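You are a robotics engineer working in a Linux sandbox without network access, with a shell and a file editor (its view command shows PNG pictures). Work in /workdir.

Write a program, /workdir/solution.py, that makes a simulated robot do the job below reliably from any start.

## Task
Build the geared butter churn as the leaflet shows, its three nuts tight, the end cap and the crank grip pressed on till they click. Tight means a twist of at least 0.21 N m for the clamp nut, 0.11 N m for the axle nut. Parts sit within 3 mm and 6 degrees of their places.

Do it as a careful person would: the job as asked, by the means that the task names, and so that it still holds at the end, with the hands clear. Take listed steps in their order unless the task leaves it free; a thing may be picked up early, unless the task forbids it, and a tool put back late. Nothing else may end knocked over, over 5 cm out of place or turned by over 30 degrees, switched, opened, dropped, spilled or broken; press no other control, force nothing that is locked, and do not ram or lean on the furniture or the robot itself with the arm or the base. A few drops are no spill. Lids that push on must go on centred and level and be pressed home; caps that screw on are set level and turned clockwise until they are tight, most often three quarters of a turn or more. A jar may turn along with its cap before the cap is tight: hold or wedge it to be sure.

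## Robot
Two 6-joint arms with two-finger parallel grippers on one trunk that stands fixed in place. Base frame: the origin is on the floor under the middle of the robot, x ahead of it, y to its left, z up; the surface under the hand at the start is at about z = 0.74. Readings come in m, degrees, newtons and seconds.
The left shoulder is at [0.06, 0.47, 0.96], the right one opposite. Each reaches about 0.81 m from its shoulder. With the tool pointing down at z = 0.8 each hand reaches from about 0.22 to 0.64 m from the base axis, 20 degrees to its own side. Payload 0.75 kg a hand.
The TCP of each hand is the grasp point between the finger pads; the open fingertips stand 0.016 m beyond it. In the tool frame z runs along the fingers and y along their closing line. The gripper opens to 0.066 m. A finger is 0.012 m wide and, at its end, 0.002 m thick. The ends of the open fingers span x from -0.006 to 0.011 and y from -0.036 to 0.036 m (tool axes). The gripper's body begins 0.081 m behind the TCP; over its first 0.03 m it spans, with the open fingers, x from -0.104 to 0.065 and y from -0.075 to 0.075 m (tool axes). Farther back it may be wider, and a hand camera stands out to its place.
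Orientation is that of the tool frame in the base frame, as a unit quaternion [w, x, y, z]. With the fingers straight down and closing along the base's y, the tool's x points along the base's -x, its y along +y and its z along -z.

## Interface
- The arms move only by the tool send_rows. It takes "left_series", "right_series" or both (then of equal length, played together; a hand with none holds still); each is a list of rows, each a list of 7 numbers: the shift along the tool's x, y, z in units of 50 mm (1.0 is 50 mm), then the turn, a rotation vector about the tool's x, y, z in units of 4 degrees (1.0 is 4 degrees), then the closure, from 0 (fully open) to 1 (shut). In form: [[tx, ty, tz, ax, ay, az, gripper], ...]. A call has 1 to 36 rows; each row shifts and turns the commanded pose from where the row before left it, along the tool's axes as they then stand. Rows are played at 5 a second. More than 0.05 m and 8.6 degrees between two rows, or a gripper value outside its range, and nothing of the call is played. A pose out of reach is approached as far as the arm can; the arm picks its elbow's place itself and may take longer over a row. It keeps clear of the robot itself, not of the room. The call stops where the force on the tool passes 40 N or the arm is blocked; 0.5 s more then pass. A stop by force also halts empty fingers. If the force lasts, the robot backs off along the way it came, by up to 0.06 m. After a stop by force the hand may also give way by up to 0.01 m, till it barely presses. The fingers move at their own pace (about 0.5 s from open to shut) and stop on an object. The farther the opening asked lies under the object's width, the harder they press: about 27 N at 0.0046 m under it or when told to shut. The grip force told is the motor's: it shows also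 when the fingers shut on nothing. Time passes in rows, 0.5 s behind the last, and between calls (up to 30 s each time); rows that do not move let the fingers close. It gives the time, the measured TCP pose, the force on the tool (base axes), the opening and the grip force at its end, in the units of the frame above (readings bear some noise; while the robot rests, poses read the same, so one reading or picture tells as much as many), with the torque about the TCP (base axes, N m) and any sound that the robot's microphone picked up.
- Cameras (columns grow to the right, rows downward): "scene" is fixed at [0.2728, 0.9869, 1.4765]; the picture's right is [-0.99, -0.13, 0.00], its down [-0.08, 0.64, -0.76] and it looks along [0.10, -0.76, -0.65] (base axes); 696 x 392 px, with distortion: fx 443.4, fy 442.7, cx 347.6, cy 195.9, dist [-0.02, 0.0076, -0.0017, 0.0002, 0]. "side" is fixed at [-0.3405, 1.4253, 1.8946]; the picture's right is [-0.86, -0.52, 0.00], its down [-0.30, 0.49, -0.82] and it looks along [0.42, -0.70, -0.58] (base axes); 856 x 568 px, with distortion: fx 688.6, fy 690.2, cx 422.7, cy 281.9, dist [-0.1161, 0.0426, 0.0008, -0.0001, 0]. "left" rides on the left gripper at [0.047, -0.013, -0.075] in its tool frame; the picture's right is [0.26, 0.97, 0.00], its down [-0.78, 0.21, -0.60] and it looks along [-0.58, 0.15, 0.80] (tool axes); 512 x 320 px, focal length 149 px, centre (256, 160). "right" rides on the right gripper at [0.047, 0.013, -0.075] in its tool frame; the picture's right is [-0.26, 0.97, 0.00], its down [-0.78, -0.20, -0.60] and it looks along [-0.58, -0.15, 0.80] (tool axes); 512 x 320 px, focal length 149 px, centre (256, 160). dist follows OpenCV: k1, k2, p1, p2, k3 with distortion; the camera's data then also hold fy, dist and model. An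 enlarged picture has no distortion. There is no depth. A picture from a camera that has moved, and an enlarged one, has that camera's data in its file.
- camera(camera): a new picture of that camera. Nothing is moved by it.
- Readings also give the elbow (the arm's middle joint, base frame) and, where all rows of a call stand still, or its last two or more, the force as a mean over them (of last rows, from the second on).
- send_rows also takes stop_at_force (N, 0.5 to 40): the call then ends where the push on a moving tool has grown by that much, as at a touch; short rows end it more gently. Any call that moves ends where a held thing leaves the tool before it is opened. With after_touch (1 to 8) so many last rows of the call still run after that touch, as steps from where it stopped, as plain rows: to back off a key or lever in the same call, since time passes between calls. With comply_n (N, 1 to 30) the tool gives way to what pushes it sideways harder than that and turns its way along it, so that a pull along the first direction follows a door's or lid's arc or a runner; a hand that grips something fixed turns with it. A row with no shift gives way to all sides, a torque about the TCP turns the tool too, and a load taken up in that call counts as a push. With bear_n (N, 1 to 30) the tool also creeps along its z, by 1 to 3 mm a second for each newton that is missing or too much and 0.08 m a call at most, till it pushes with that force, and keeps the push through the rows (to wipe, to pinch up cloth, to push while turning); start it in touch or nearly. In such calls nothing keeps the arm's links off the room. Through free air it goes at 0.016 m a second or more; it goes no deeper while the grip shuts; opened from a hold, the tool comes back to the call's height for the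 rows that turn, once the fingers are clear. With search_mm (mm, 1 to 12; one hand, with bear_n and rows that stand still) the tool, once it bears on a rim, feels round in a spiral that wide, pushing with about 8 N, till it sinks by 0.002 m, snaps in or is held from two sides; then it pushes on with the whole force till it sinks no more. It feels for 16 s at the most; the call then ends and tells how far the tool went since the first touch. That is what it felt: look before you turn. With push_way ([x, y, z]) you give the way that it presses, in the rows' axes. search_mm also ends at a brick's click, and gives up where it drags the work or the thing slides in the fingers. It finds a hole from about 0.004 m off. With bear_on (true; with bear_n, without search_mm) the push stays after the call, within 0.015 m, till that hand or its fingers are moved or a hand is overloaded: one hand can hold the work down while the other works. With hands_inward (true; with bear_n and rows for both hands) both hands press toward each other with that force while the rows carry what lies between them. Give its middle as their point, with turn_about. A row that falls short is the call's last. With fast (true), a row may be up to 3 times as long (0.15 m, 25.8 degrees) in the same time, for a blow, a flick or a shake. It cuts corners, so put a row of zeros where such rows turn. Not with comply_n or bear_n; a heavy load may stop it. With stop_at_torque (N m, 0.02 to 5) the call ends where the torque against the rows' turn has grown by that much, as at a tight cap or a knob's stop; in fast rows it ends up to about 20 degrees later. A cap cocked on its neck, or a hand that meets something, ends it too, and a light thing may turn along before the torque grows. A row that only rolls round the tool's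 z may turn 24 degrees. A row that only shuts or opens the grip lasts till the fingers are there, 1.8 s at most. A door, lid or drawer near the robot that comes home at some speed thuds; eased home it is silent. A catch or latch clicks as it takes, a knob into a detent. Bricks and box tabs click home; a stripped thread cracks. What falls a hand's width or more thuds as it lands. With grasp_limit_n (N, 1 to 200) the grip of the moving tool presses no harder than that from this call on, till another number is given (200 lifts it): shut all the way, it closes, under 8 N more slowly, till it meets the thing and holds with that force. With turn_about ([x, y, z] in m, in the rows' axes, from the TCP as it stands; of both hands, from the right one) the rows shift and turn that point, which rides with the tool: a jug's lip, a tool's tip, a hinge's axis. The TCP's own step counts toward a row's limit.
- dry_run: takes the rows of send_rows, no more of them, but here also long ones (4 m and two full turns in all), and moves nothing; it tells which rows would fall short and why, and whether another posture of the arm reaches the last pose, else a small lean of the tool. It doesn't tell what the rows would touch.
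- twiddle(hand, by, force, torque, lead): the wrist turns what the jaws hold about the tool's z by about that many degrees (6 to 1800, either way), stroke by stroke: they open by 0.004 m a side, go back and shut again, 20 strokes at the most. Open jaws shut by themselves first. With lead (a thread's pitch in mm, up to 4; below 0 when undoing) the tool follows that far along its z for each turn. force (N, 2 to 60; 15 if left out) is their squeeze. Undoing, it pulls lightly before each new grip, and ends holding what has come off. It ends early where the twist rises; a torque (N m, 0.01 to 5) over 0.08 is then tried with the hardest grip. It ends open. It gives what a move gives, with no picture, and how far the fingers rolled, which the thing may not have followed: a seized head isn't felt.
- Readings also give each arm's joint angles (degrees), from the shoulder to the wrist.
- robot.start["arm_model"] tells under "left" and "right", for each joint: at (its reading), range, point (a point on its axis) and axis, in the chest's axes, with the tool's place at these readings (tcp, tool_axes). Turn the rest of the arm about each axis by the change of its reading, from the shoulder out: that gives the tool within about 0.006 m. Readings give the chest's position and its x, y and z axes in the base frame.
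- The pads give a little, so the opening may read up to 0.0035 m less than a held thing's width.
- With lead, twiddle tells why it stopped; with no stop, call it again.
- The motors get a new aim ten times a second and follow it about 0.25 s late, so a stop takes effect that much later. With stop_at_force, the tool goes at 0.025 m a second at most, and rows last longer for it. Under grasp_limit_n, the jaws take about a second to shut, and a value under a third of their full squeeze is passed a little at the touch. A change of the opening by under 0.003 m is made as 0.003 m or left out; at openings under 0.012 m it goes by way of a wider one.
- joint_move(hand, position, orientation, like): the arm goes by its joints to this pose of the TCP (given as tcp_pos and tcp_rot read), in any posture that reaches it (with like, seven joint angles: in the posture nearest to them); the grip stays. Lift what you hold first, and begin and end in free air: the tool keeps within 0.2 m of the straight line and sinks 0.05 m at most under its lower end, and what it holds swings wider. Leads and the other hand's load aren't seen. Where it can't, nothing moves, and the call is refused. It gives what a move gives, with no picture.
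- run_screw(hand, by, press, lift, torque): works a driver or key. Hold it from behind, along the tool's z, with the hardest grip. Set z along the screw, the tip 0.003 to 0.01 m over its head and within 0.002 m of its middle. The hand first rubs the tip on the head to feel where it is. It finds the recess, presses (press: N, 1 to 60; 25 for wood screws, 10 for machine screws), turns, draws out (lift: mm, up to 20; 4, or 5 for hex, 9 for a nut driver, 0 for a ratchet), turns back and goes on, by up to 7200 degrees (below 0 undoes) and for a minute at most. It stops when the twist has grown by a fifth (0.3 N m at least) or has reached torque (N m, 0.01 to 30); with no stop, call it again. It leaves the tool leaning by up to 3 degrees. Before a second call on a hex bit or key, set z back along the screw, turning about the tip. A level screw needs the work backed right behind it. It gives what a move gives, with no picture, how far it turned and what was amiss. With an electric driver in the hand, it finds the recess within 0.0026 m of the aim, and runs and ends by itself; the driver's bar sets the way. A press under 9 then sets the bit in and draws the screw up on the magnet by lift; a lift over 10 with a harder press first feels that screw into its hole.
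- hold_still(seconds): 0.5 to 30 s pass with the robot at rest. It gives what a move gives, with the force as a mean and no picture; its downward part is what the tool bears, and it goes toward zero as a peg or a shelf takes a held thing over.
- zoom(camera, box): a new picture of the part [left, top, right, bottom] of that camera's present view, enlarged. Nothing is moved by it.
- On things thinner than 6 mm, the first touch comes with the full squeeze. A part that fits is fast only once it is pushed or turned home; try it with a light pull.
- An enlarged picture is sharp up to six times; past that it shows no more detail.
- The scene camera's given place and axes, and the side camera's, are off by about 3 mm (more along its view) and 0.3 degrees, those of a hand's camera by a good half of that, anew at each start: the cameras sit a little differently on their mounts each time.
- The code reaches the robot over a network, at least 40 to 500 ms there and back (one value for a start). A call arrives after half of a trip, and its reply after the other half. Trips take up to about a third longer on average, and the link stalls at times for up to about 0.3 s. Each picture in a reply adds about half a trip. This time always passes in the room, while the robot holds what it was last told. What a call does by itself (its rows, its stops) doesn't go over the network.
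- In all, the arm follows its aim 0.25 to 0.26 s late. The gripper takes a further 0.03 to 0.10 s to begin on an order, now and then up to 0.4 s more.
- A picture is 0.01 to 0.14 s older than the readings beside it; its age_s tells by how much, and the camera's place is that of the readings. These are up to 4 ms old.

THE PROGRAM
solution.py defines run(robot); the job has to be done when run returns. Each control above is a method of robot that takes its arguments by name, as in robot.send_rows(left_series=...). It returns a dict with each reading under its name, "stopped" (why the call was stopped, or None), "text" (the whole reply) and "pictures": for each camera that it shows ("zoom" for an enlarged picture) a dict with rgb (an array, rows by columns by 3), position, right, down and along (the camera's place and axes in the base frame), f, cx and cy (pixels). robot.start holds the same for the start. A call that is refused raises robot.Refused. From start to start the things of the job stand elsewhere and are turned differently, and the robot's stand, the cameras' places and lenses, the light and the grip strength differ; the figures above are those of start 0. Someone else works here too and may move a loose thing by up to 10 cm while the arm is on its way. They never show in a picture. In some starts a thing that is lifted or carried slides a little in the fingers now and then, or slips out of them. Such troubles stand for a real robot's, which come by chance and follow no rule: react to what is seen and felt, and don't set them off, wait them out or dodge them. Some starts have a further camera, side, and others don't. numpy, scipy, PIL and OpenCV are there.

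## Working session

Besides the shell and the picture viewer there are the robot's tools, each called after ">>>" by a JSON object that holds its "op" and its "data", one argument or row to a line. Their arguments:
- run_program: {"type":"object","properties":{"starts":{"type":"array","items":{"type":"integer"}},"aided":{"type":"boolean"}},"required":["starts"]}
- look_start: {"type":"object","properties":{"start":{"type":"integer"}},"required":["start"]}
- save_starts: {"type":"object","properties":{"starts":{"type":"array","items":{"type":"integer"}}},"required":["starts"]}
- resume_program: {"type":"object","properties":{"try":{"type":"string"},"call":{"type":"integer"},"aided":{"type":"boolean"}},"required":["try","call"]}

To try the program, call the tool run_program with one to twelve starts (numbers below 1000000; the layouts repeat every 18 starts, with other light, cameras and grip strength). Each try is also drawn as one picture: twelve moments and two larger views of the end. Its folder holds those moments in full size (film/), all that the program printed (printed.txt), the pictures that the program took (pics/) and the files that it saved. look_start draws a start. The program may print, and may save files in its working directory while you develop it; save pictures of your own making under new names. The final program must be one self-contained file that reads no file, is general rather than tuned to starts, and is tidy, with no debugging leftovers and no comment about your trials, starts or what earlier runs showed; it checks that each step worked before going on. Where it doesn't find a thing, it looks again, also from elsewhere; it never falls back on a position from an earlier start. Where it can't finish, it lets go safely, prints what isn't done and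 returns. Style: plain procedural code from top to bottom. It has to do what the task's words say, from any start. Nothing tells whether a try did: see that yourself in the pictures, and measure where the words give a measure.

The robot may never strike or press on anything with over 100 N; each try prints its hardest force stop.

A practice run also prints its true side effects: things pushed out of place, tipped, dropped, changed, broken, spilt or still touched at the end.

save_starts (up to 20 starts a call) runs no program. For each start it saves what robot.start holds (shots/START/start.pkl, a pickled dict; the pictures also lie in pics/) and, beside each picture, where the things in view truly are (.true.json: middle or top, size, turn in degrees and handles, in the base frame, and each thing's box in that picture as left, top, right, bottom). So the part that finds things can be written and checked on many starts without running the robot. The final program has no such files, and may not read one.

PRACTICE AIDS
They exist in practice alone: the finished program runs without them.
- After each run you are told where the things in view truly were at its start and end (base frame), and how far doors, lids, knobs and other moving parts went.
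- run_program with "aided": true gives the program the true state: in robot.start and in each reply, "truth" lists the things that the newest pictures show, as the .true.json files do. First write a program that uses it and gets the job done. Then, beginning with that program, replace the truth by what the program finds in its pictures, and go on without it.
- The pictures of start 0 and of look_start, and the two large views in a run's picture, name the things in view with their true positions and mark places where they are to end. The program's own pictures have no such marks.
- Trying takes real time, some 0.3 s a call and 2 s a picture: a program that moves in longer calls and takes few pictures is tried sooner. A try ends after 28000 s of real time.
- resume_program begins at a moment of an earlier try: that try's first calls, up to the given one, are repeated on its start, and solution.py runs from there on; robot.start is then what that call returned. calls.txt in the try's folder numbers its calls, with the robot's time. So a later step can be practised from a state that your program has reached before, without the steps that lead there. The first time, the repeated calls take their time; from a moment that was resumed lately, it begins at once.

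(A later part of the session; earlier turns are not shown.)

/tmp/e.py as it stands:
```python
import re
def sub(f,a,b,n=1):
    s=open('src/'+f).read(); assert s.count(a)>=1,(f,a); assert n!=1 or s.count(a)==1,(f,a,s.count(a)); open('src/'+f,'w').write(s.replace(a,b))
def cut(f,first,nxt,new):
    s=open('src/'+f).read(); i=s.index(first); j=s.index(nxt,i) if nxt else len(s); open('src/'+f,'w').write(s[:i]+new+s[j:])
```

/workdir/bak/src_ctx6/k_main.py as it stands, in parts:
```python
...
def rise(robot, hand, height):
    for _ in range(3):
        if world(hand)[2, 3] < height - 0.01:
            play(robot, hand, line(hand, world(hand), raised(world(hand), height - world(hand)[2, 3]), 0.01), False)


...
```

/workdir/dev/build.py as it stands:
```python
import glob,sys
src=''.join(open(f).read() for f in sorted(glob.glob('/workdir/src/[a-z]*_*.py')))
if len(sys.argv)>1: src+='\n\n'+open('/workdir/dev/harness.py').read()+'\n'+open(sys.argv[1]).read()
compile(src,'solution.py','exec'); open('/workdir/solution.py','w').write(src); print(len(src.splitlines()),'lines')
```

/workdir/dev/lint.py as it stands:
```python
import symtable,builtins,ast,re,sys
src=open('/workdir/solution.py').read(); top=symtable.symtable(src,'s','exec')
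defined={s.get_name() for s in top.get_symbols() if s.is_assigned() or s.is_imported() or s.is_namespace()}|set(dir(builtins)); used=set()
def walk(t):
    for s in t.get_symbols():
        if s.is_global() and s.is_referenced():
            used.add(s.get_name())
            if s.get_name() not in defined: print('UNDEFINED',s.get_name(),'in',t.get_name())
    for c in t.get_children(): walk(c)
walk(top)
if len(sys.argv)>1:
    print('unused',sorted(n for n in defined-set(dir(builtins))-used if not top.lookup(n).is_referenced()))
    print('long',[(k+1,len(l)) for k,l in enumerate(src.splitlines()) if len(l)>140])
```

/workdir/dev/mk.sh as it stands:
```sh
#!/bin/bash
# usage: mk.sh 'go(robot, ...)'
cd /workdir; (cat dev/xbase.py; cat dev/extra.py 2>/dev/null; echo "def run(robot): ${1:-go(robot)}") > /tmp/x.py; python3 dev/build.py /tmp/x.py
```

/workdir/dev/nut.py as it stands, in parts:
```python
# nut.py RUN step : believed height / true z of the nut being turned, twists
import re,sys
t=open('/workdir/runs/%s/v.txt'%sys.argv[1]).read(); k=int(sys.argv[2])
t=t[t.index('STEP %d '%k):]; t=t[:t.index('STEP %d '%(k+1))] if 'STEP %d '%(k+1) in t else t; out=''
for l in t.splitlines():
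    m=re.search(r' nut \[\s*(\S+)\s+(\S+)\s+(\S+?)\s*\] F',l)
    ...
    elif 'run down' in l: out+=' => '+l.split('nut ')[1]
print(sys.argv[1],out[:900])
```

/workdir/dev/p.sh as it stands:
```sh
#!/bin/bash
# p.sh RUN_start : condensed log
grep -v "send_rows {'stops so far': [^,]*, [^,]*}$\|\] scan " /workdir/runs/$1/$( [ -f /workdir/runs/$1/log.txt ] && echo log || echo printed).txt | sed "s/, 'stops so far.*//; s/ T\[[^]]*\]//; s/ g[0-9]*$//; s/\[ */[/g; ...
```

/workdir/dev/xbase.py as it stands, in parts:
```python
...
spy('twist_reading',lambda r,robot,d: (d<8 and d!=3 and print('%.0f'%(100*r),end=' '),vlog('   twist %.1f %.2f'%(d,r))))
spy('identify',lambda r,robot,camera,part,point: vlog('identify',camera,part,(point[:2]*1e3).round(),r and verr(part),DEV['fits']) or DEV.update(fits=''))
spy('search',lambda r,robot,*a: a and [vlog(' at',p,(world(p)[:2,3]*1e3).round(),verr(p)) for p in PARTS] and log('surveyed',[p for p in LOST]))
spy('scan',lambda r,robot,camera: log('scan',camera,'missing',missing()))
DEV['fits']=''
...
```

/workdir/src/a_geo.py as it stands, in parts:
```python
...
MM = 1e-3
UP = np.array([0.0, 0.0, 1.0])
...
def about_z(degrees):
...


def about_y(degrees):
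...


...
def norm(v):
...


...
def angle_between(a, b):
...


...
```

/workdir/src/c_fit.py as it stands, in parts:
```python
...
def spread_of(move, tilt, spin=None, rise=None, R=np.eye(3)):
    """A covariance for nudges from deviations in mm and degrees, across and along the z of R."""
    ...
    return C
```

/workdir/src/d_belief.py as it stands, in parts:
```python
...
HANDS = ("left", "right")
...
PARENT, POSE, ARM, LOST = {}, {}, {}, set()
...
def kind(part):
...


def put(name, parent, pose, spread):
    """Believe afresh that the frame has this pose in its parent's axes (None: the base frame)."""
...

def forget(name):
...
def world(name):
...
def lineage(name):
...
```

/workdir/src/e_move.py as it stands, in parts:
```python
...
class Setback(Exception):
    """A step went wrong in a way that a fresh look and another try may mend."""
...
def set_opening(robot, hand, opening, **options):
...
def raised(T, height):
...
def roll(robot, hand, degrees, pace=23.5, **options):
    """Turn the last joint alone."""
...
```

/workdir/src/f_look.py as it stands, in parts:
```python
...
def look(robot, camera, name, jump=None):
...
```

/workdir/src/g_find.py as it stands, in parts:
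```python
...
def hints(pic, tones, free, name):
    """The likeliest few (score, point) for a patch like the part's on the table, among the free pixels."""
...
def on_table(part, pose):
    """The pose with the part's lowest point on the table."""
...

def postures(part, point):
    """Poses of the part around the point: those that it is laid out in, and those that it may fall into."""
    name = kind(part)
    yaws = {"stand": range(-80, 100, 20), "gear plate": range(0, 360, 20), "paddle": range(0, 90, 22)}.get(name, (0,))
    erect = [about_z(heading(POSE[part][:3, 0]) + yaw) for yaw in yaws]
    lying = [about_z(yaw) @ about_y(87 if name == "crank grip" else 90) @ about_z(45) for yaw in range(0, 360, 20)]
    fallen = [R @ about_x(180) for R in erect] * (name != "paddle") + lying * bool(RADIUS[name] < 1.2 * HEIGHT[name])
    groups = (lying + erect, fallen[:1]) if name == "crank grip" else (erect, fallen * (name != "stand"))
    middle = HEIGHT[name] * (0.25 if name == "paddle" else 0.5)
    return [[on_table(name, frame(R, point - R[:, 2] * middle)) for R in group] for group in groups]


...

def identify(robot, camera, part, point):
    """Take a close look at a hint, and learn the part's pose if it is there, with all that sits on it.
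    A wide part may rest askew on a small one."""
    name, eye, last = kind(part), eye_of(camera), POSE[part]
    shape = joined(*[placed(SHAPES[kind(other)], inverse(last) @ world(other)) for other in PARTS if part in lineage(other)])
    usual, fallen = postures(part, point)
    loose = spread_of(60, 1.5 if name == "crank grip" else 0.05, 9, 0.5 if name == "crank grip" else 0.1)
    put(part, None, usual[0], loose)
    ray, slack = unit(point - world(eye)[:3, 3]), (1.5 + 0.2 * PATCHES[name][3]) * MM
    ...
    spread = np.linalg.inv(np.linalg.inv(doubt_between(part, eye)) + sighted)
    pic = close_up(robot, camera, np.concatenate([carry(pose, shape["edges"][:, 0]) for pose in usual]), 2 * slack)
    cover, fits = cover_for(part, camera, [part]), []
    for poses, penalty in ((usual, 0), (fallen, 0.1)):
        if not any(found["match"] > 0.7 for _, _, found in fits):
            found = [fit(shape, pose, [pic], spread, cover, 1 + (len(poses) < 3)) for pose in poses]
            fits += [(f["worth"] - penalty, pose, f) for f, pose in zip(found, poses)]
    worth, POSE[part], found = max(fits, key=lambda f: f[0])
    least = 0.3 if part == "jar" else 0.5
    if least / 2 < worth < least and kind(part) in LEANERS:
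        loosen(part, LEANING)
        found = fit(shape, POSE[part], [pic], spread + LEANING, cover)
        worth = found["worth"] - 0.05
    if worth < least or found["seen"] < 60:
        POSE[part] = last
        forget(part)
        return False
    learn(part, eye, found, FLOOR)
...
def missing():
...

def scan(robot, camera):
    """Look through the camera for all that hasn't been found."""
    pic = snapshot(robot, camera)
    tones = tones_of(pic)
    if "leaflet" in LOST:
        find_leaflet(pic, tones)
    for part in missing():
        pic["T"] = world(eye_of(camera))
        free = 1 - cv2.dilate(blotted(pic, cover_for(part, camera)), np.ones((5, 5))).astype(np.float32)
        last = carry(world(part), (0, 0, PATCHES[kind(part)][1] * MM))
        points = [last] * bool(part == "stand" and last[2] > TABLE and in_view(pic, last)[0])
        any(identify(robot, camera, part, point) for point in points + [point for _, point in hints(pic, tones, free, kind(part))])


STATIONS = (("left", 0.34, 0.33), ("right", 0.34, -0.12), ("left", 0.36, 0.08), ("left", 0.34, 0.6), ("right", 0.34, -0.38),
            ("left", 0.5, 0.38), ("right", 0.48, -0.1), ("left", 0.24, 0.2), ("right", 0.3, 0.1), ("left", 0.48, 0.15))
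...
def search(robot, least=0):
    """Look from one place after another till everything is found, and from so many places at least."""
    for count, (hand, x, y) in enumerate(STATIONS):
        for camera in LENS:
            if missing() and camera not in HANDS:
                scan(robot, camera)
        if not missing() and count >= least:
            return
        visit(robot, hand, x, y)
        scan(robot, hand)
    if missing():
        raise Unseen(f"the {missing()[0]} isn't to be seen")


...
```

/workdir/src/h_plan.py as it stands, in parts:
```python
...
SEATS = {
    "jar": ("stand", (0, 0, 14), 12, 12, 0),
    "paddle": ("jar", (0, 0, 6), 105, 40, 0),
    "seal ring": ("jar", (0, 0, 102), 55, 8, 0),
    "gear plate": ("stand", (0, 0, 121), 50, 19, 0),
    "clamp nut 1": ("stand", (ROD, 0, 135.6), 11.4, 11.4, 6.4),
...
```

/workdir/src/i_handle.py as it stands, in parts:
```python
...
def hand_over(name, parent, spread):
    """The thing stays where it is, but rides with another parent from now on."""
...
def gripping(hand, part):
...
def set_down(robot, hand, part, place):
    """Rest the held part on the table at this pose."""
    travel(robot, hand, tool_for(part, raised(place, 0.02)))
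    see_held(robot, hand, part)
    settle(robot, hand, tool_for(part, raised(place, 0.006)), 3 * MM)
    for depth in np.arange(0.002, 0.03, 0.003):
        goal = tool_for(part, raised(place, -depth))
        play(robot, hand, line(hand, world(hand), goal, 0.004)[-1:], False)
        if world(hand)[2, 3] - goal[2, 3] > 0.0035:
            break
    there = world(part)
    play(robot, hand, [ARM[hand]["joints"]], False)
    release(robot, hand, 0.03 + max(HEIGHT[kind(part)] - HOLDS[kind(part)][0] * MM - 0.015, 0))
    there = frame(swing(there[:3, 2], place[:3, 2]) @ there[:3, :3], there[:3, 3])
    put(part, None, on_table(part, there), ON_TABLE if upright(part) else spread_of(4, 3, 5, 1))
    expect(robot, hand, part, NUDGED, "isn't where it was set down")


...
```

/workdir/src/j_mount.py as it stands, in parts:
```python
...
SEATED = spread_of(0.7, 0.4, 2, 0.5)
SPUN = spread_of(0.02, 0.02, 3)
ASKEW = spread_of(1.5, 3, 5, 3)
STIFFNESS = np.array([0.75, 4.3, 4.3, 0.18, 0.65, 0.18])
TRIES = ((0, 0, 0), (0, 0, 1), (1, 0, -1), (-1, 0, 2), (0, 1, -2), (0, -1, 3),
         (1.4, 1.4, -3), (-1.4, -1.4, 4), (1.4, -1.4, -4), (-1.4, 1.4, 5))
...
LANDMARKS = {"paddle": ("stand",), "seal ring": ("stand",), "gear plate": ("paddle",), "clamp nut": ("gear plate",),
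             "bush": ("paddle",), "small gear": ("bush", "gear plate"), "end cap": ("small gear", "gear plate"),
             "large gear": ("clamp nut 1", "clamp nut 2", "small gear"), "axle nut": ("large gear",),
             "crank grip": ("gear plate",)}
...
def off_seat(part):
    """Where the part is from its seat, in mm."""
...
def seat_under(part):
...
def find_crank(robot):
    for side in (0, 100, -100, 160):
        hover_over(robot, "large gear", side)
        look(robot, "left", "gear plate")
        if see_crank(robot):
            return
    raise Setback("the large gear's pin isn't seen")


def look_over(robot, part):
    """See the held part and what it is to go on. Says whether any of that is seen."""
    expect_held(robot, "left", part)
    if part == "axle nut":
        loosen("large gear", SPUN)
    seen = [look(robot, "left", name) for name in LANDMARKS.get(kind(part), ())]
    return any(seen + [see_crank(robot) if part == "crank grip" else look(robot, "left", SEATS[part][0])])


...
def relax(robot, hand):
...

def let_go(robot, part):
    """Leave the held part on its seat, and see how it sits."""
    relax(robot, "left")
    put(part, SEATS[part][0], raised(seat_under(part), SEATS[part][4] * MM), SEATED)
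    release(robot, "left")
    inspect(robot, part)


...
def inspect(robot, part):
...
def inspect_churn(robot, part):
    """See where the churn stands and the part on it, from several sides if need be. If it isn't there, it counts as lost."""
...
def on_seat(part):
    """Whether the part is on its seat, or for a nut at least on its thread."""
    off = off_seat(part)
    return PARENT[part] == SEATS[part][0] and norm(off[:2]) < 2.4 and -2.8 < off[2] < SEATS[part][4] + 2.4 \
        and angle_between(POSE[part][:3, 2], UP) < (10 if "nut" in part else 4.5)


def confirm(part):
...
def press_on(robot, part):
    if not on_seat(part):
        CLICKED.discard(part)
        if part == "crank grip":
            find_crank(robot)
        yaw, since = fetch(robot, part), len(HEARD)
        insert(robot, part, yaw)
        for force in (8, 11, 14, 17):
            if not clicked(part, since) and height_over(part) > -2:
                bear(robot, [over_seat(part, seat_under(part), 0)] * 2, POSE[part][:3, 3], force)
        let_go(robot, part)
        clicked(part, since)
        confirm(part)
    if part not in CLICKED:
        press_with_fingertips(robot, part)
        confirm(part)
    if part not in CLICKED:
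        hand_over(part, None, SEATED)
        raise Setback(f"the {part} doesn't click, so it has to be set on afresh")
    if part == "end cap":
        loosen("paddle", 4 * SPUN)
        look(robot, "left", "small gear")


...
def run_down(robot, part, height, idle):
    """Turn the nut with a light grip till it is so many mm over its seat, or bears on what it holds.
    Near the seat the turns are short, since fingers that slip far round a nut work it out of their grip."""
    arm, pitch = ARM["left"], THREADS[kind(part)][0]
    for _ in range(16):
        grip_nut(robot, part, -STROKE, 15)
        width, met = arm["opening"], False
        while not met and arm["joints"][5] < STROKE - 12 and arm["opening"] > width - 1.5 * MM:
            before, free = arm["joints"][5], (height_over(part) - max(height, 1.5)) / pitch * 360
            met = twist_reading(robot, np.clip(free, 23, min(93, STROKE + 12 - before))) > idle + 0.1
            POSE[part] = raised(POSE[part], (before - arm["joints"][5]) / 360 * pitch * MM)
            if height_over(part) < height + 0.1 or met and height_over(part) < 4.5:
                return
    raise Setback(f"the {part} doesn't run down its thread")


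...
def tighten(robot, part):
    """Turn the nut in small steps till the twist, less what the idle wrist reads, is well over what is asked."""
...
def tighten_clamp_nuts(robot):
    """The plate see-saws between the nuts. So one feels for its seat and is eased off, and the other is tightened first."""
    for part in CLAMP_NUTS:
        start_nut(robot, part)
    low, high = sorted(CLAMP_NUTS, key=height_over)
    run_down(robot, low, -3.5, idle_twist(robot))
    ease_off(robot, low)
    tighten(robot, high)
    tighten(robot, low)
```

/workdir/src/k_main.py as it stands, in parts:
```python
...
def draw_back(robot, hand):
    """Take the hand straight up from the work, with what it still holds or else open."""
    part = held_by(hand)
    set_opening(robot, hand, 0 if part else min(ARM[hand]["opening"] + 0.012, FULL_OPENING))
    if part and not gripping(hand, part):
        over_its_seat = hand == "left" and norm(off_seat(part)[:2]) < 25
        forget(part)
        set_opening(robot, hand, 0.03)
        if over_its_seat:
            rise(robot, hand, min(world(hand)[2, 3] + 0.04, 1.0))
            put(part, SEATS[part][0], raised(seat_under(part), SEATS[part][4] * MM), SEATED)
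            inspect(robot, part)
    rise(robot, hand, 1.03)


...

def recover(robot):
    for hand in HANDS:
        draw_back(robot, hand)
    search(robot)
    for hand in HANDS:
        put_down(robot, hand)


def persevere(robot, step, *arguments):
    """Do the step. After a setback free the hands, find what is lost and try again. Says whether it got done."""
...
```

```bash
cd /workdir; cat > /tmp/p3.py <<'E'
exec(open('/tmp/e.py').read())
# set down: go on while the part is believed to be above the table
sub('i_handle.py','''        if world(hand)[2, 3] - goal[2, 3] > 0.0035:
            break
''','''        aloft = (world(part) - on_table(part, world(part)))[2, 3]
        if world(hand)[2, 3] - goal[2, 3] > 0.0035 and (aloft < 0.0015 or depth > 0.007):
            break
''')
# keeled postures
sub('g_find.py','''def postures(part, point):''','''KEELED = {"axle nut": 39.5, "bush": 57}


def postures(part, point):''')
sub('g_find.py','''those that it is laid out in, and those that it may fall into."""''','''those that it is laid out in, and those that it may fall into.
    Some knobs can also rest keeled over on collar and rim."""''')
sub('g_find.py','''    groups = (lying + erect''','''    fallen += [about_z(yaw) @ about_y(KEELED[name]) for yaw in range(0, 360, 20) if name in KEELED]
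    groups = (lying + erect''')
# the plate may rock
sub('j_mount.py','ASKEW = spread_of(1.5, 3, 5, 3)\n','ASKEW = spread_of(1.5, 3, 5, 3)\nROCKED = spread_of(0.3, 2, 0.3, 2)\n')
sub('j_mount.py','''    seen = [look(robot, "left", name) for name in LANDMARKS.get(kind(part), ())]''','''    seen = [look(robot, "left", name, ROCKED if kind(part) == "clamp nut" else None) for name in LANDMARKS.get(kind(part), ())]''')
sub('j_mount.py','''        look(robot, "left", "gear plate")
    roll(''','''        look(robot, "left", "gear plate", ROCKED)
    roll(''')
sub('j_mount.py','''    tighten(robot, high)
    tighten(robot, low)''','''    tighten(robot, high)
    tighten(robot, low)
    put("gear plate", "stand", seat_under("gear plate"), SEATED)
    inspect_churn(robot, "gear plate")
    confirm("gear plate")''')
sub('j_mount.py','''    off = off_seat(part)
    return PARENT[part] == SEATS[part][0] and norm(off[:2]) < 2.4 and -2.8 < off[2] < SEATS[part][4] + 2.4 \\
        and angle_between(POSE[part][:3, 2], UP) < (10 if "nut" in part else 4.5)''','''    off, (rise, tilt) = off_seat(part), (4.2, 10) if "nut" in part else (2.4, 4.5)
    return PARENT[part] == SEATS[part][0] and norm(off[:2]) < 2.4 and -2.8 < off[2] < SEATS[part][4] + rise \\
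        and angle_between(POSE[part][:3, 2], UP) < tilt''')
sub('j_mount.py','''    raise Setback(f"the {part} doesn't run down its thread")''','''    hand_over(part, None, SEATED)
    raise Setback(f"the {part} doesn't run down its thread, so it has to be set on afresh")''')
sub('k_main.py','''    if part and not gripping(hand, part):
        over_its_seat = hand == "left" and norm(off_seat(part)[:2]) < 25
        forget(part)
        set_opening(robot, hand, 0.03)
        if over_its_seat:
            rise(robot, hand, min(world(hand)[2, 3] + 0.04, 1.0))
            put(part, SEATS[part][0], raised(seat_under(part), SEATS[part][4] * MM), SEATED)
            inspect(robot, part)
''','''    if part and not gripping(hand, part):
        forget(part)
        set_opening(robot, hand, 0.03)
''')
sub('k_main.py','''def recover(robot):
    for hand in HANDS:
        draw_back(robot, hand)
''','''def recover(robot):
    """Free the hands and find what is lost. What was lost over its seat may well be sitting there."""
    for hand in HANDS:
        draw_back(robot, hand)
    for part in missing():
        if part in SEATS and "stand" in lineage(SEATS[part][0]) and "stand" not in LOST and norm(off_seat(part)[:2]) < 25:
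            leave_on_seat(part)
            inspect_churn(robot, part)
''')
sub('j_mount.py','''def let_go(robot, part):
    """Leave the held part on its seat, and see how it sits."""
    relax(robot, "left")
    put(part, SEATS[part][0], raised(seat_under(part), SEATS[part][4] * MM), SEATED)
''','''def leave_on_seat(part):
    put(part, SEATS[part][0], raised(seat_under(part), SEATS[part][4] * MM), SEATED)


def let_go(robot, part):
    """Leave the held part on its seat, and see how it sits."""
    relax(robot, "left")
    leave_on_seat(part)
''')
sub('j_mount.py','''    put("gear plate", "stand", seat_under("gear plate"), SEATED)
''','''    leave_on_seat("gear plate")
''')
sub('j_mount.py','(rise, tilt)','(most_rise, most_tilt)'); sub('j_mount.py','SEATS[part][4] + rise','SEATS[part][4] + most_rise'); sub('j_mount.py','UP) < tilt','UP) < most_tilt')
E
python3 /tmp/p3.py; sed -n '/^def hover_over/,/^def mount/p' src/j_mount.py; dev/p.sh 039_start61 | grep -B2 -A2 "set down jar"
```

```text
def hover_over(robot, part, side=0):
    top = carry(world(part), (0, 0, HEIGHT[kind(part)]))
    yaw, height = heading(top - ARM["left"]["shoulder"][:3, 3]) + side, max(top[2] + 0.06, 0.97)
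    rise(robot, "left", height)
    set_opening(robot, "left", FULL_OPENING)
    travel(robot, "left", frame(about_z(yaw) @ DOWN, np.r_[top[:2] - about_z(yaw)[:2, 0] * 0.015, height]))


def inspect(robot, part):
    if not look(robot, "left", part, ASKEW):
        inspect_churn(robot, part)


def inspect_churn(robot, part):
    """See where the churn stands and the part on it, from several sides if need be. If it isn't there, it counts as lost."""
    for side in (0, 80, -80, 0):
        hover_over(robot, part, side)
        loosen("stand", NUDGED)
        if not any([look(robot, "left", name) for name in ("stand", "gear plate") if name != part and "stand" in lineage(name)]):
            forget("stand")
            search(robot)
        elif look(robot, "left", part, ASKEW) or look(robot, "left", part, 9 * ASKEW):
            return
    forget(part)


def on_seat(part):
    """Whether the part is on its seat, or for a nut at least on its thread."""
    off, (most_rise, most_tilt) = off_seat(part), (4.2, 10) if "nut" in part else (2.4, 4.5)
    return PARENT[part] == SEATS[part][0] and norm(off[:2]) < 2.4 and -2.8 < off[2] < SEATS[part][4] + most_rise \
        and angle_between(POSE[part][:3, 2], UP) < most_tilt


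def confirm(part):
    if not on_seat(part):
        raise Setback(f"the {part} doesn't sit as it should")


def mount(robot, part):
[116 120s] STEP 1 jar real 177
[131 138s] took left jar tilt 47 in hand [6.3 -0.2 -4.4 -1.4 -2.2 -2.7] w5.1
[143 155s] set down jar [1. 2.8 0. -0. -0. -2. ] [501. 123.] err [1. -9. 0.] yaw 84/-120 tilt 0/0
[156 174s] took left jar tilt -2 in hand [1. -1.2 -0.6 0.5 -0.6 -0.7] w3.2
[171 190s] lower jar from 12.0 [1. -0.1 -0.6 0.3 -0.2 0.1] F[6.1, -2.6, 2.9] w3.2
```

```bash
cd /workdir; cat > /tmp/p4.py <<'E'
exec(open('/tmp/e.py').read())
sub('j_mount.py','''    inspect_churn(robot, "gear plate")
    confirm("gear plate")''','''    look(robot, "left", "gear plate")''')
E
python3 /tmp/p4.py; ls runs/041_start80/cp | grep rec; dev/mk.sh 'go(robot, f="/workdir/runs/041_start80/cp/rec975.pkl", mend=True)'
```

```text
rec1222.pkl
rec1467.pkl
rec975.pkl
2366 lines
```

>>> {"op": "resume_program", "data": {
  "try": "041_start80",
  "call": 975,
  "aided": true
}}

```text
start 80: the program ran to its end; ended at 1490 s after 281 calls; force stops 0; side effects: none; picture: runs/043_start80/film.png
truly, at the start (base frame, m): churn stand middle [0.43, 0.05, 0.814], turned -90.0 degrees; churn jar middle [0.596, 0.087, 0.795], turned 86.0 degrees; churn paddle middle [0.397, 0.39, 0.816], turned -7.0 degrees; seal ring middle [0.382, 0.256, 0.746], turned -65.0 degrees; gear plate middle [0.491, -0.242, 0.771], turned -85.0 degrees; shaft bush middle [0.221, 0.048, 0.748], turned -40.0 degrees; small gear middle [0.303, 0.075, 0.749], turned 32.0 degrees; large gear middle [0.289, -0.139, 0.754], turned -10.0 degrees; clamp nut middle [0.555, 0.197, 0.748], turned -23.0 degrees; clamp nut middle [0.523, -0.118, 0.748], turned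 -108.0 degrees; axle nut middle [0.362, -0.34, 0.748], turned -46.0 degrees; end cap middle [0.624, 0.328, 0.747], turned -70.0 degrees; crank grip middle [0.408, -0.11, 0.751], turned -41.0 degrees
truly, at the end (base frame, m): churn stand middle [0.444, 0.189, 0.814], turned -96.0 degrees; churn jar middle [0.444, 0.188, 0.809], turned 99.0 degrees; churn paddle middle [0.444, 0.188, 0.836], turned -26.0 degrees; seal ring middle [0.444, 0.188, 0.862], turned -65.0 degrees; gear plate middle [0.438, 0.189, 0.892], turned 84.0 degrees; shaft bush middle [0.444, 0.189, 0.876], turned 127.0 degrees; small gear middle [0.444, 0.188, 0.893], turned 64.0 degrees; large gear middle [0.394, 0.194, 0.898], turned 23.0 degrees; clamp nut middle [0.451, 0.26, 0.882], turned -49.0 degrees; clamp nut middle [0.436, 0.117, 0.882], turned -161.0 degrees; axle nut middle [0.394, 0.194, 0.921], turned 112.0 degrees; end cap middle [0.444, 0.188, 0.911], turned -85.0 degrees; crank grip middle [0.384, 0.218, 0.916], turned -64.0 degrees
real 593;
```

```bash
cd /workdir; dev/p.sh 043_start80 170 | head -24; grep -a "identify" runs/043_start80/v.txt | grep -a "\[ *3[12][0-9]\. *[1-4][0-9]\.\]" | sed 's/  */ /g' | head -8 | cut -c1-240; grep -ac identify runs/043_start80/v.txt
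```

```text
[975 0s] RECOVER
[985 1137s] STEP 12 axle nut real 23
[998 1185s] took left axle nut tilt 0 in hand [0.2 -0.1 -0.4 -0.7 0.9 0.6] w23.8
[1008 1202s] set down axle nut [-1.9 -0.8 -0. 0. 0. -0.3] [458. 359.] err [2. -8. -0.] yaw 156/134 tilt 0/0
[1022 1220s] took left axle nut tilt 1 in hand [-0.3 -0.2 0.6 0.3 0.1 -0.2] w22.9
[1038 1235s] lower axle nut from 10.3 [0.4 0.2 5. -0.2 0.1 0. ] F[3.3, -2.0, 9.0] w22.9
[1042 1239s] seated axle nut [0.1 -0.1 5.5] 0.1 deg err [-0. -7. -2.] yaw 123/102 tilt 0/0
[1145 1359s] run down axle nut -0.1 idle 0.09
25 21 28 21 28 24 27 25 24 24 21 22 24 20 22 19 16 19 21 21 19 21 18 18 7 21 22 26 27 [1186 1397s] seated axle nut [0. -0.5 -0.2] 0.2 deg err [0. -8. -1.] yaw 124/112 til
[1186 1397s] STEP 13 crank grip real 494
[1206 1425s] took left crank grip tilt 44 in hand [0.8 0.1 -0.3 -0.4 0.1 0.1] w21.4
[1215 1441s] set down crank grip [-0.7 -0.1 -0. 0. -0. -1.9] [419. 380.] err [2. -8. -0.] yaw -157/-23 tilt 0/0
[1227 1457s] took left crank grip tilt 0 in hand [-0. -0.1 -1.5 0.1 -0.2 -0. ] w21.3
[1244 1472s] lower crank grip from 18.0 [0.5 -0.5 1.8 -0.1 -0.2 0.2] F[-3.2, 3.7, 2.4] w21.3
[1245 1474s] bear 8 z 935.2 F[-0.5, 2.4, 12.0] w21.3
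[1246 1475s] send_rows {'heard': 'snap'}
[1246 1475s] bear 11 z 934.1 F[-1.7, 2.7, 15.2] w21.3
[1250 1479s] seated crank grip [0.1 0.5 1.3] 0.1 deg err [-0. -7. -1.] yaw 162/-64 tilt 0/0
[985 1137s] identify side axle nut [321. 18.] err [-2. -4. 1.] yaw 16/-13 tilt 39/39 23 18 17 24 26 29 32 19 24 23 16 16 28 30 31 30 18 27 27 22 64 64 64 20 17 17 17 15 15 17 17 24 24 23 21 24 26 38
5
```

```bash
cd /workdir; cat > /tmp/p5.py <<'E'
exec(open('/tmp/e.py').read())
sub('g_find.py','def identify(robot, camera, part, point):','def identify(robot, camera, part, point, rigour):')
sub('g_find.py','    least = 0.3 if part == "jar" else 0.5\n','    least = rigour * (0.3 if part == "jar" else 0.5)\n')
sub('g_find.py','def scan(robot, camera):','def scan(robot, camera, rigour):')
sub('g_find.py','''        any(identify(robot, camera, part, point) for point in points + [point for _, point in hints(pic, tones, free, kind(part))])''',
'''        points += [point for _, point in hints(pic, tones, free, kind(part))]
        any(identify(robot, camera, part, point, rigour) for point in points)''')
sub('g_find.py','''    """Look from one place after another till everything is found, and from so many places at least."""
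    for count, (hand, x, y) in enumerate(STATIONS):
''','''    """Look from one place after another till everything is found, and from so many places at least.
    The longer it takes, the poorer a match will do; each part is seen from close by before it is taken."""
    for count, (hand, x, y) in enumerate(STATIONS):
        rigour = 1 - 0.025 * max(count - 3, 0)
''')
sub('g_find.py','                scan(robot, camera)\n','                scan(robot, camera, rigour)\n')
sub('g_find.py','        scan(robot, hand)\n','        scan(robot, hand, rigour)\n')
E
python3 /tmp/p5.py; sed -i "s/spy('identify',lambda r,robot,camera,part,point:/spy('identify',lambda r,robot,camera,part,point,rg:/; s/spy('scan',lambda r,robot,camera:/spy('scan',lambda r,robot,camera,rg:/" dev/xbase.py; dev/mk.sh 'go(robot, f="/workdir/runs/041_start74/cp/step5.pkl", last=8)'
```

```text
2369 lines
```

>>> {"op": "resume_program", "data": {
  "try": "041_start74",
  "call": 316,
  "aided": true
}}

```text
start 74: the program ran to its end; ended at 1409 s after 581 calls; force stops 0; side effects: none; picture: runs/044_start74/film.png
truly, at the start (base frame, m): churn stand middle [0.444, 0.188, 0.814], turned 86.0 degrees; churn jar middle [0.66, 0.293, 0.795], turned -86.0 degrees; churn paddle middle [0.386, 0.534, 0.816], turned -48.0 degrees; seal ring middle [0.41, 0.393, 0.746], turned -87.0 degrees; gear plate middle [0.46, -0.035, 0.771], turned -99.0 degrees; shaft bush middle [0.316, 0.158, 0.748], turned 41.0 degrees; small gear middle [0.311, 0.082, 0.749], turned -93.0 degrees; large gear middle [0.287, -0.061, 0.754], turned -178.0 degrees; clamp nut middle [0.566, 0.047, 0.748], turned -6.0 degrees; clamp nut middle [0.624, 0.118, 0.748], turned -112.0 degrees; axle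 nut middle [0.458, -0.25, 0.748], turned 89.0 degrees; end cap middle [0.606, 0.443, 0.747], turned 135.0 degrees; crank grip middle [0.475, -0.192, 0.751], turned 78.0 degrees
truly, at the end (base frame, m): churn stand middle [0.444, 0.188, 0.814], turned 85.0 degrees; churn jar middle [0.443, 0.188, 0.809], turned -78.0 degrees; churn paddle middle [0.444, 0.188, 0.836], turned -105.0 degrees; seal ring middle [0.444, 0.188, 0.862], turned -123.0 degrees; gear plate middle [0.438, 0.188, 0.893], turned 85.0 degrees; shaft bush middle [0.444, 0.188, 0.876], turned 46.0 degrees; small gear middle [0.311, 0.082, 0.749], turned -93.0 degrees; large gear middle [0.287, -0.061, 0.754], turned -178.0 degrees; clamp nut middle [0.438, 0.117, 0.882], turned -120.0 degrees; clamp nut middle [0.45, 0.26, 0.883], turned 107.0 degrees; axle nut middle [0.458, -0.25, 0.748], turned 89.0 degrees; end cap middle [0.606, 0.443, 0.747], turned 135.0 degrees; crank grip middle [0.475, -0.192, 0.751], turned 78.0 degrees; leaflet middle [0.829, -0.02, 0.873], turned -81.0 degrees
real 1731;
```

```bash
cd /workdir; dev/p.sh 044_start74 210 | head -32; grep -a "gear plate m\|wide" runs/044_start74/v.txt | grep -a -A1 "gear plate m" | grep -av "^--" | sed 's/  */ /g' | cut -c1-120 | head -30; python3 dev/nut.py 044_start74 7 t | cut -c1-900
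```

```text
[316 0s] STEP 5 clamp nut 1 real 385
[329 552s] took left clamp nut 1 tilt -1 in hand [0.4 0.1 0.2 -0.6 0.1 0. ] w26.5
[340 568s] lower clamp nut 1 from 11.4 [0.1 -0.3 6.2 0.1 -0.2 -0. ] F[3.2, -1.7, 9.6] w25.8
[344 573s] seated clamp nut 1 [0.1 0.5 6.4] 0.2 deg err [-6. 1. -1.] yaw 5/-97 tilt 0/0
[406 678s] run down clamp nut 1 3.0 idle 0.08
[408 681s] STEP 6 clamp nut 2 real 560
[425 708s] took left clamp nut 2 tilt 19 in hand [0.4 -0.1 0.7 0.7 -0.1 1.4] w26.0
[434 725s] set down clamp nut 2 [3. -1.2 -0. -0. -0. 0.1] [563. 379.] err [-7. 1. -0.] yaw 39/34 tilt 0/0
[450 750s] took left clamp nut 2 tilt 0 in hand [0.3 -0.1 0.7 0.1 0.1 -1. ] w25.8
[467 778s] lower clamp nut 2 from 11.4 [-1. 1.2 6.9 0.2 0.4 -0.3] F[-1.3, 0.2, 0.5] w25.8
[471 783s] seated clamp nut 2 [0.1 0.1 6.7] 0.2 deg err [-5. 0. -1.] yaw 7/-9 tilt 0/0
[533 888s] run down clamp nut 2 3.0 idle 0.07
[535 892s] STEP 7 real 784
[571 948s] run down clamp nut 1 0.9 idle 0.05
-9 [640 1055s] run down clamp nut 2 -0.1 idle 0.07
23 24 30 33 27 31 41 25 35 33 29 38 33 35 32 36 31 35 38 35 34 39 36 33 36 39 44 [676 1102s] seated clamp nut 2 [-0.6 -0.1 -0.2] 0.2 deg err [-4. -0. -1.] yaw 7/-120 tilt 0/0
[698 1138s] run down clamp nut 1 1.5 idle 0.06
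17 19 11 16 16 20 15 19 16 16 16 19 18 20 20 18 16 17 19 22 23 21 24 21 21 27 23 22 21 26 28 24 18 14 21 21 23 28 26 26 24 28 25 25 27 24 33 28 25 29 34 32 27 19 33 23 26 30 32 22 25 27 27 25 27 27 31 29 27 31 
[850 1330s] STEP 8 bush real 1630
[866 1358s] took left bush tilt 0 in hand [0.5 0.1 2. -0.6 0. -1.4] w22.1
[893 1403s] lower bush from 43.0 [-0.2 -0.1 1.4 0.3 -0.1 -0.2] F[2.5, -1.4, 7.6] w22.1
[897 1408s] seated bush [0. 0.9 0.4] 0.4 deg err [-5. 1. -2.] yaw 5/46 tilt 0/0
[332 557s] o5 left gear plate m0.67 n1247 z1.9 d [-0.1 -1.6 2.2 -0.4 0.1 -0. ] s6
[336 561s] o8 left gear plate m0.61 n1741 z1.9 d [ 0.1 0.3 -0.2 0.1 0.1 0.1] s1
[453 756s] o26 left gear plate m0.60 n966 z1.8 d [-0.9 -0.2 -2.5 -0. 0.3 -0.2] s8
[453 756s] wide m0.79 [-1.4 -0.1 -1.9 1.3 2.8 0.1]
[458 762s] o29 left gear plate m0.72 n1322 z1.8 d [-0.3 0.4 -0.6 0.1 0.3 -0.1] s3
[548 913s] o38 left gear plate m0.64 n1237 z1.9 d [-1. 0.1 0.8 0. -0.2 -0. ] s2
[592 982s] o43 left gear plate m0.72 n943 z2.2 d [-0.9 0.5 0.2 -0. 0.1 -0.4] s3
[689 1124s] o50 left gear plate m0.64 n1264 z1.9 d [-0.8 -0.4 0.9 0.4 0.2 0.5] s8
[850 1330s] o58 left gear plate m0.65 n1285 z2.0 d [ 0.5 -0.9 0.5 0.3 0.1 -0.7] s3
[870 1363s] o64 left gear plate m0.62 n951 z2.2 d [ 0. 1.2 1.2 0.2 0. -0. ] s8
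[875 1369s] o67 left gear plate m0.51 n1357 z2.1 d [ 0. 0.3 -0.2 -0.1 0.3 -0. ] s3
044_start74  | h2.5 z85 z85 .08 .09 .09 .07 | h1.6 z85 z84 .11 .12 .15 .09 .11 .11 .10 .16 => 1 0.9 idle 0.05 | h1.1 z85 z83 0.09 | h3.1 z85 z84 .04 .08 .06 .10 | h2. z84 z84 .11 .10 .08 .08 .11 .07 .13 .09 .09 | h0.9 z83 z84 .06 .12 .09 .12 .09 .09 .11 .09 .07 .07 .09 .12 .18 => 2 -0.1 idle 0.07 | h-0.1 z82 z84 .23 .24 .30 .33 .27 .31 .41 .25 .35 .33 .29 .38 .33 .35 .32 .36 .31 .35 .38 .35 .34 .39 .36 .33 .36 .39 .44 z82 z84 | h1.6 z82 z84 .18 => 1 1.5 idle 0.06 | h1.5 z82 z84 .17 .19 .11 .16 .16 .20 .15 .19 .16 .16 .16 .19 .18 .20 .20 .18 .16 .17 .19 .22 .23 .21 .24 .21 .21 .27 .23 .22 .21 .26 .28 | h1.5 z82 z83 .24 .18 .14 .21 .21 .23 .28 .26 .26 .24 .28 .25 .25 .27 .28 .25 .29 .34 .32 .27 .19 .23 .26 | h1.3 z82 z83 .30 .32 .22 .25 .27 .27 .25 .27 .27 .31 .29 .27 .31 .30 .28 .28 .31 .26 .30 .26 .30 .34 .32 .36 .32 .22 .31 .25 .28 .32 .33 .26 .27 .29 | h1. z82 z83 .20 .08 .15 .29 .29 .
```

```bash
cd /workdir; sed -i 's/out\[:900\]/out[:int(sys.argv[4]) if len(sys.argv)>4 else 900]/' dev/nut.py; python3 dev/nut.py 044_start74 7 t 3000 | cut -c880-1500; cat > /tmp/tc.py <<'E'
import re,glob
for d in sorted(glob.glob('/workdir/runs/041_start*')):
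    t=open(d+'/v.txt',errors='ignore').read()
    if 'STEP 8 ' not in t: continue
    out=''
    for a,b in (('STEP 7 ','STEP 8 '),('STEP 12 ','STEP 13 ')):
        if b not in t: continue
        u=t[t.index(a):t.index(b)]
        for l in u.splitlines():
            if 'run down' in l: out+=' R%s'%l.split()[-3]
            elif re.search(r'\] nut \[',l): out+='.'
            elif '] seated' in l: out+=' S%s'%re.search(r'(\S+?)\s*\] \S+ deg',l)[1]
        out+=' || '
    print(d[-2:],out)
E
python3 /tmp/tc.py
```

```text
.20 .08 .15 .29 .29 .31 .27 .28 .29 .33 .28 .27 .27 .33 .24 .29 .32 .32 .32 .26 .27 .31 .33 .31 .26 .28 .31 .32 .30 .34 .33 z82 z83
70 ... R-0.2.... R0.2.. S0.. R0.7. S0.7 ||  S5.7....... R-0.0. S-0.1 || 
71 ... R-0.1.... R-0.1.. S-0.2. R0.5.. S0.3 ||  S5.5........ R0.1. S0.1 || 
72 ... R0.2.... R0.3. S0.2. R0.7.. S0.5 ||  S5.5........ R0.0. S-0.1 || 
73 .... R-0.3..... R-0.4. S-0.5. R-0.2.. S-0.2 ||  S5.6........ R-0.0. S-0.2 || 
75 ... R-0.1.... R0.1.. S-0.. R0.6.. S0.4 ||  S5.6........ R0.3. S0.2 || 
76 .... R-0.3... R1.5.... S0.4. R0.3.. S0.1 ||  S5.7........ R-0.2. S-0.2 || 
77 ... R-0.2.... R-0.3. S-0.3. R-0.1.. S0.1 ||  S5.7........ R-0.1. S-0.1 || 
78 ... R0.1.... R0.0. S-0.1. R0.9.. S0.5 ||  S5.7........ R0.2. S0.1 || 
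79 .... R-0.4.... R0.0. S-0.1. R0.4... S0. ||  S5.4....... R0.0. S-0. || 
80 .... R-0.6.... R-0.0.. S-0.3. R-0.0.. S-0.1 || 
81 .... R-0.2..... R-0.5.. S-0.6. R0.8... S0.4 ||  S5.6....... R0.1. S0.1 || 
```

```bash
cd /workdir; sed -i 's/> idle + 0.1$/> idle + 0.12/' src/j_mount.py; grep -n "idle + 0.1" src/j_mount.py; python3 dev/build.py; python3 dev/lint.py x | head -3; cp solution.py bak/final_ctx9b.py; cp -r src bak/src_ctx9b; dev/mk.sh
```

```text
315:            met = twist_reading(robot, np.clip(free, 23, min(93, STROKE + 12 - before))) > idle + 0.12
2232 lines
unused ['box', 'cloud_of', 'run', 'time', 'upright_holds']
long []
2369 lines
```

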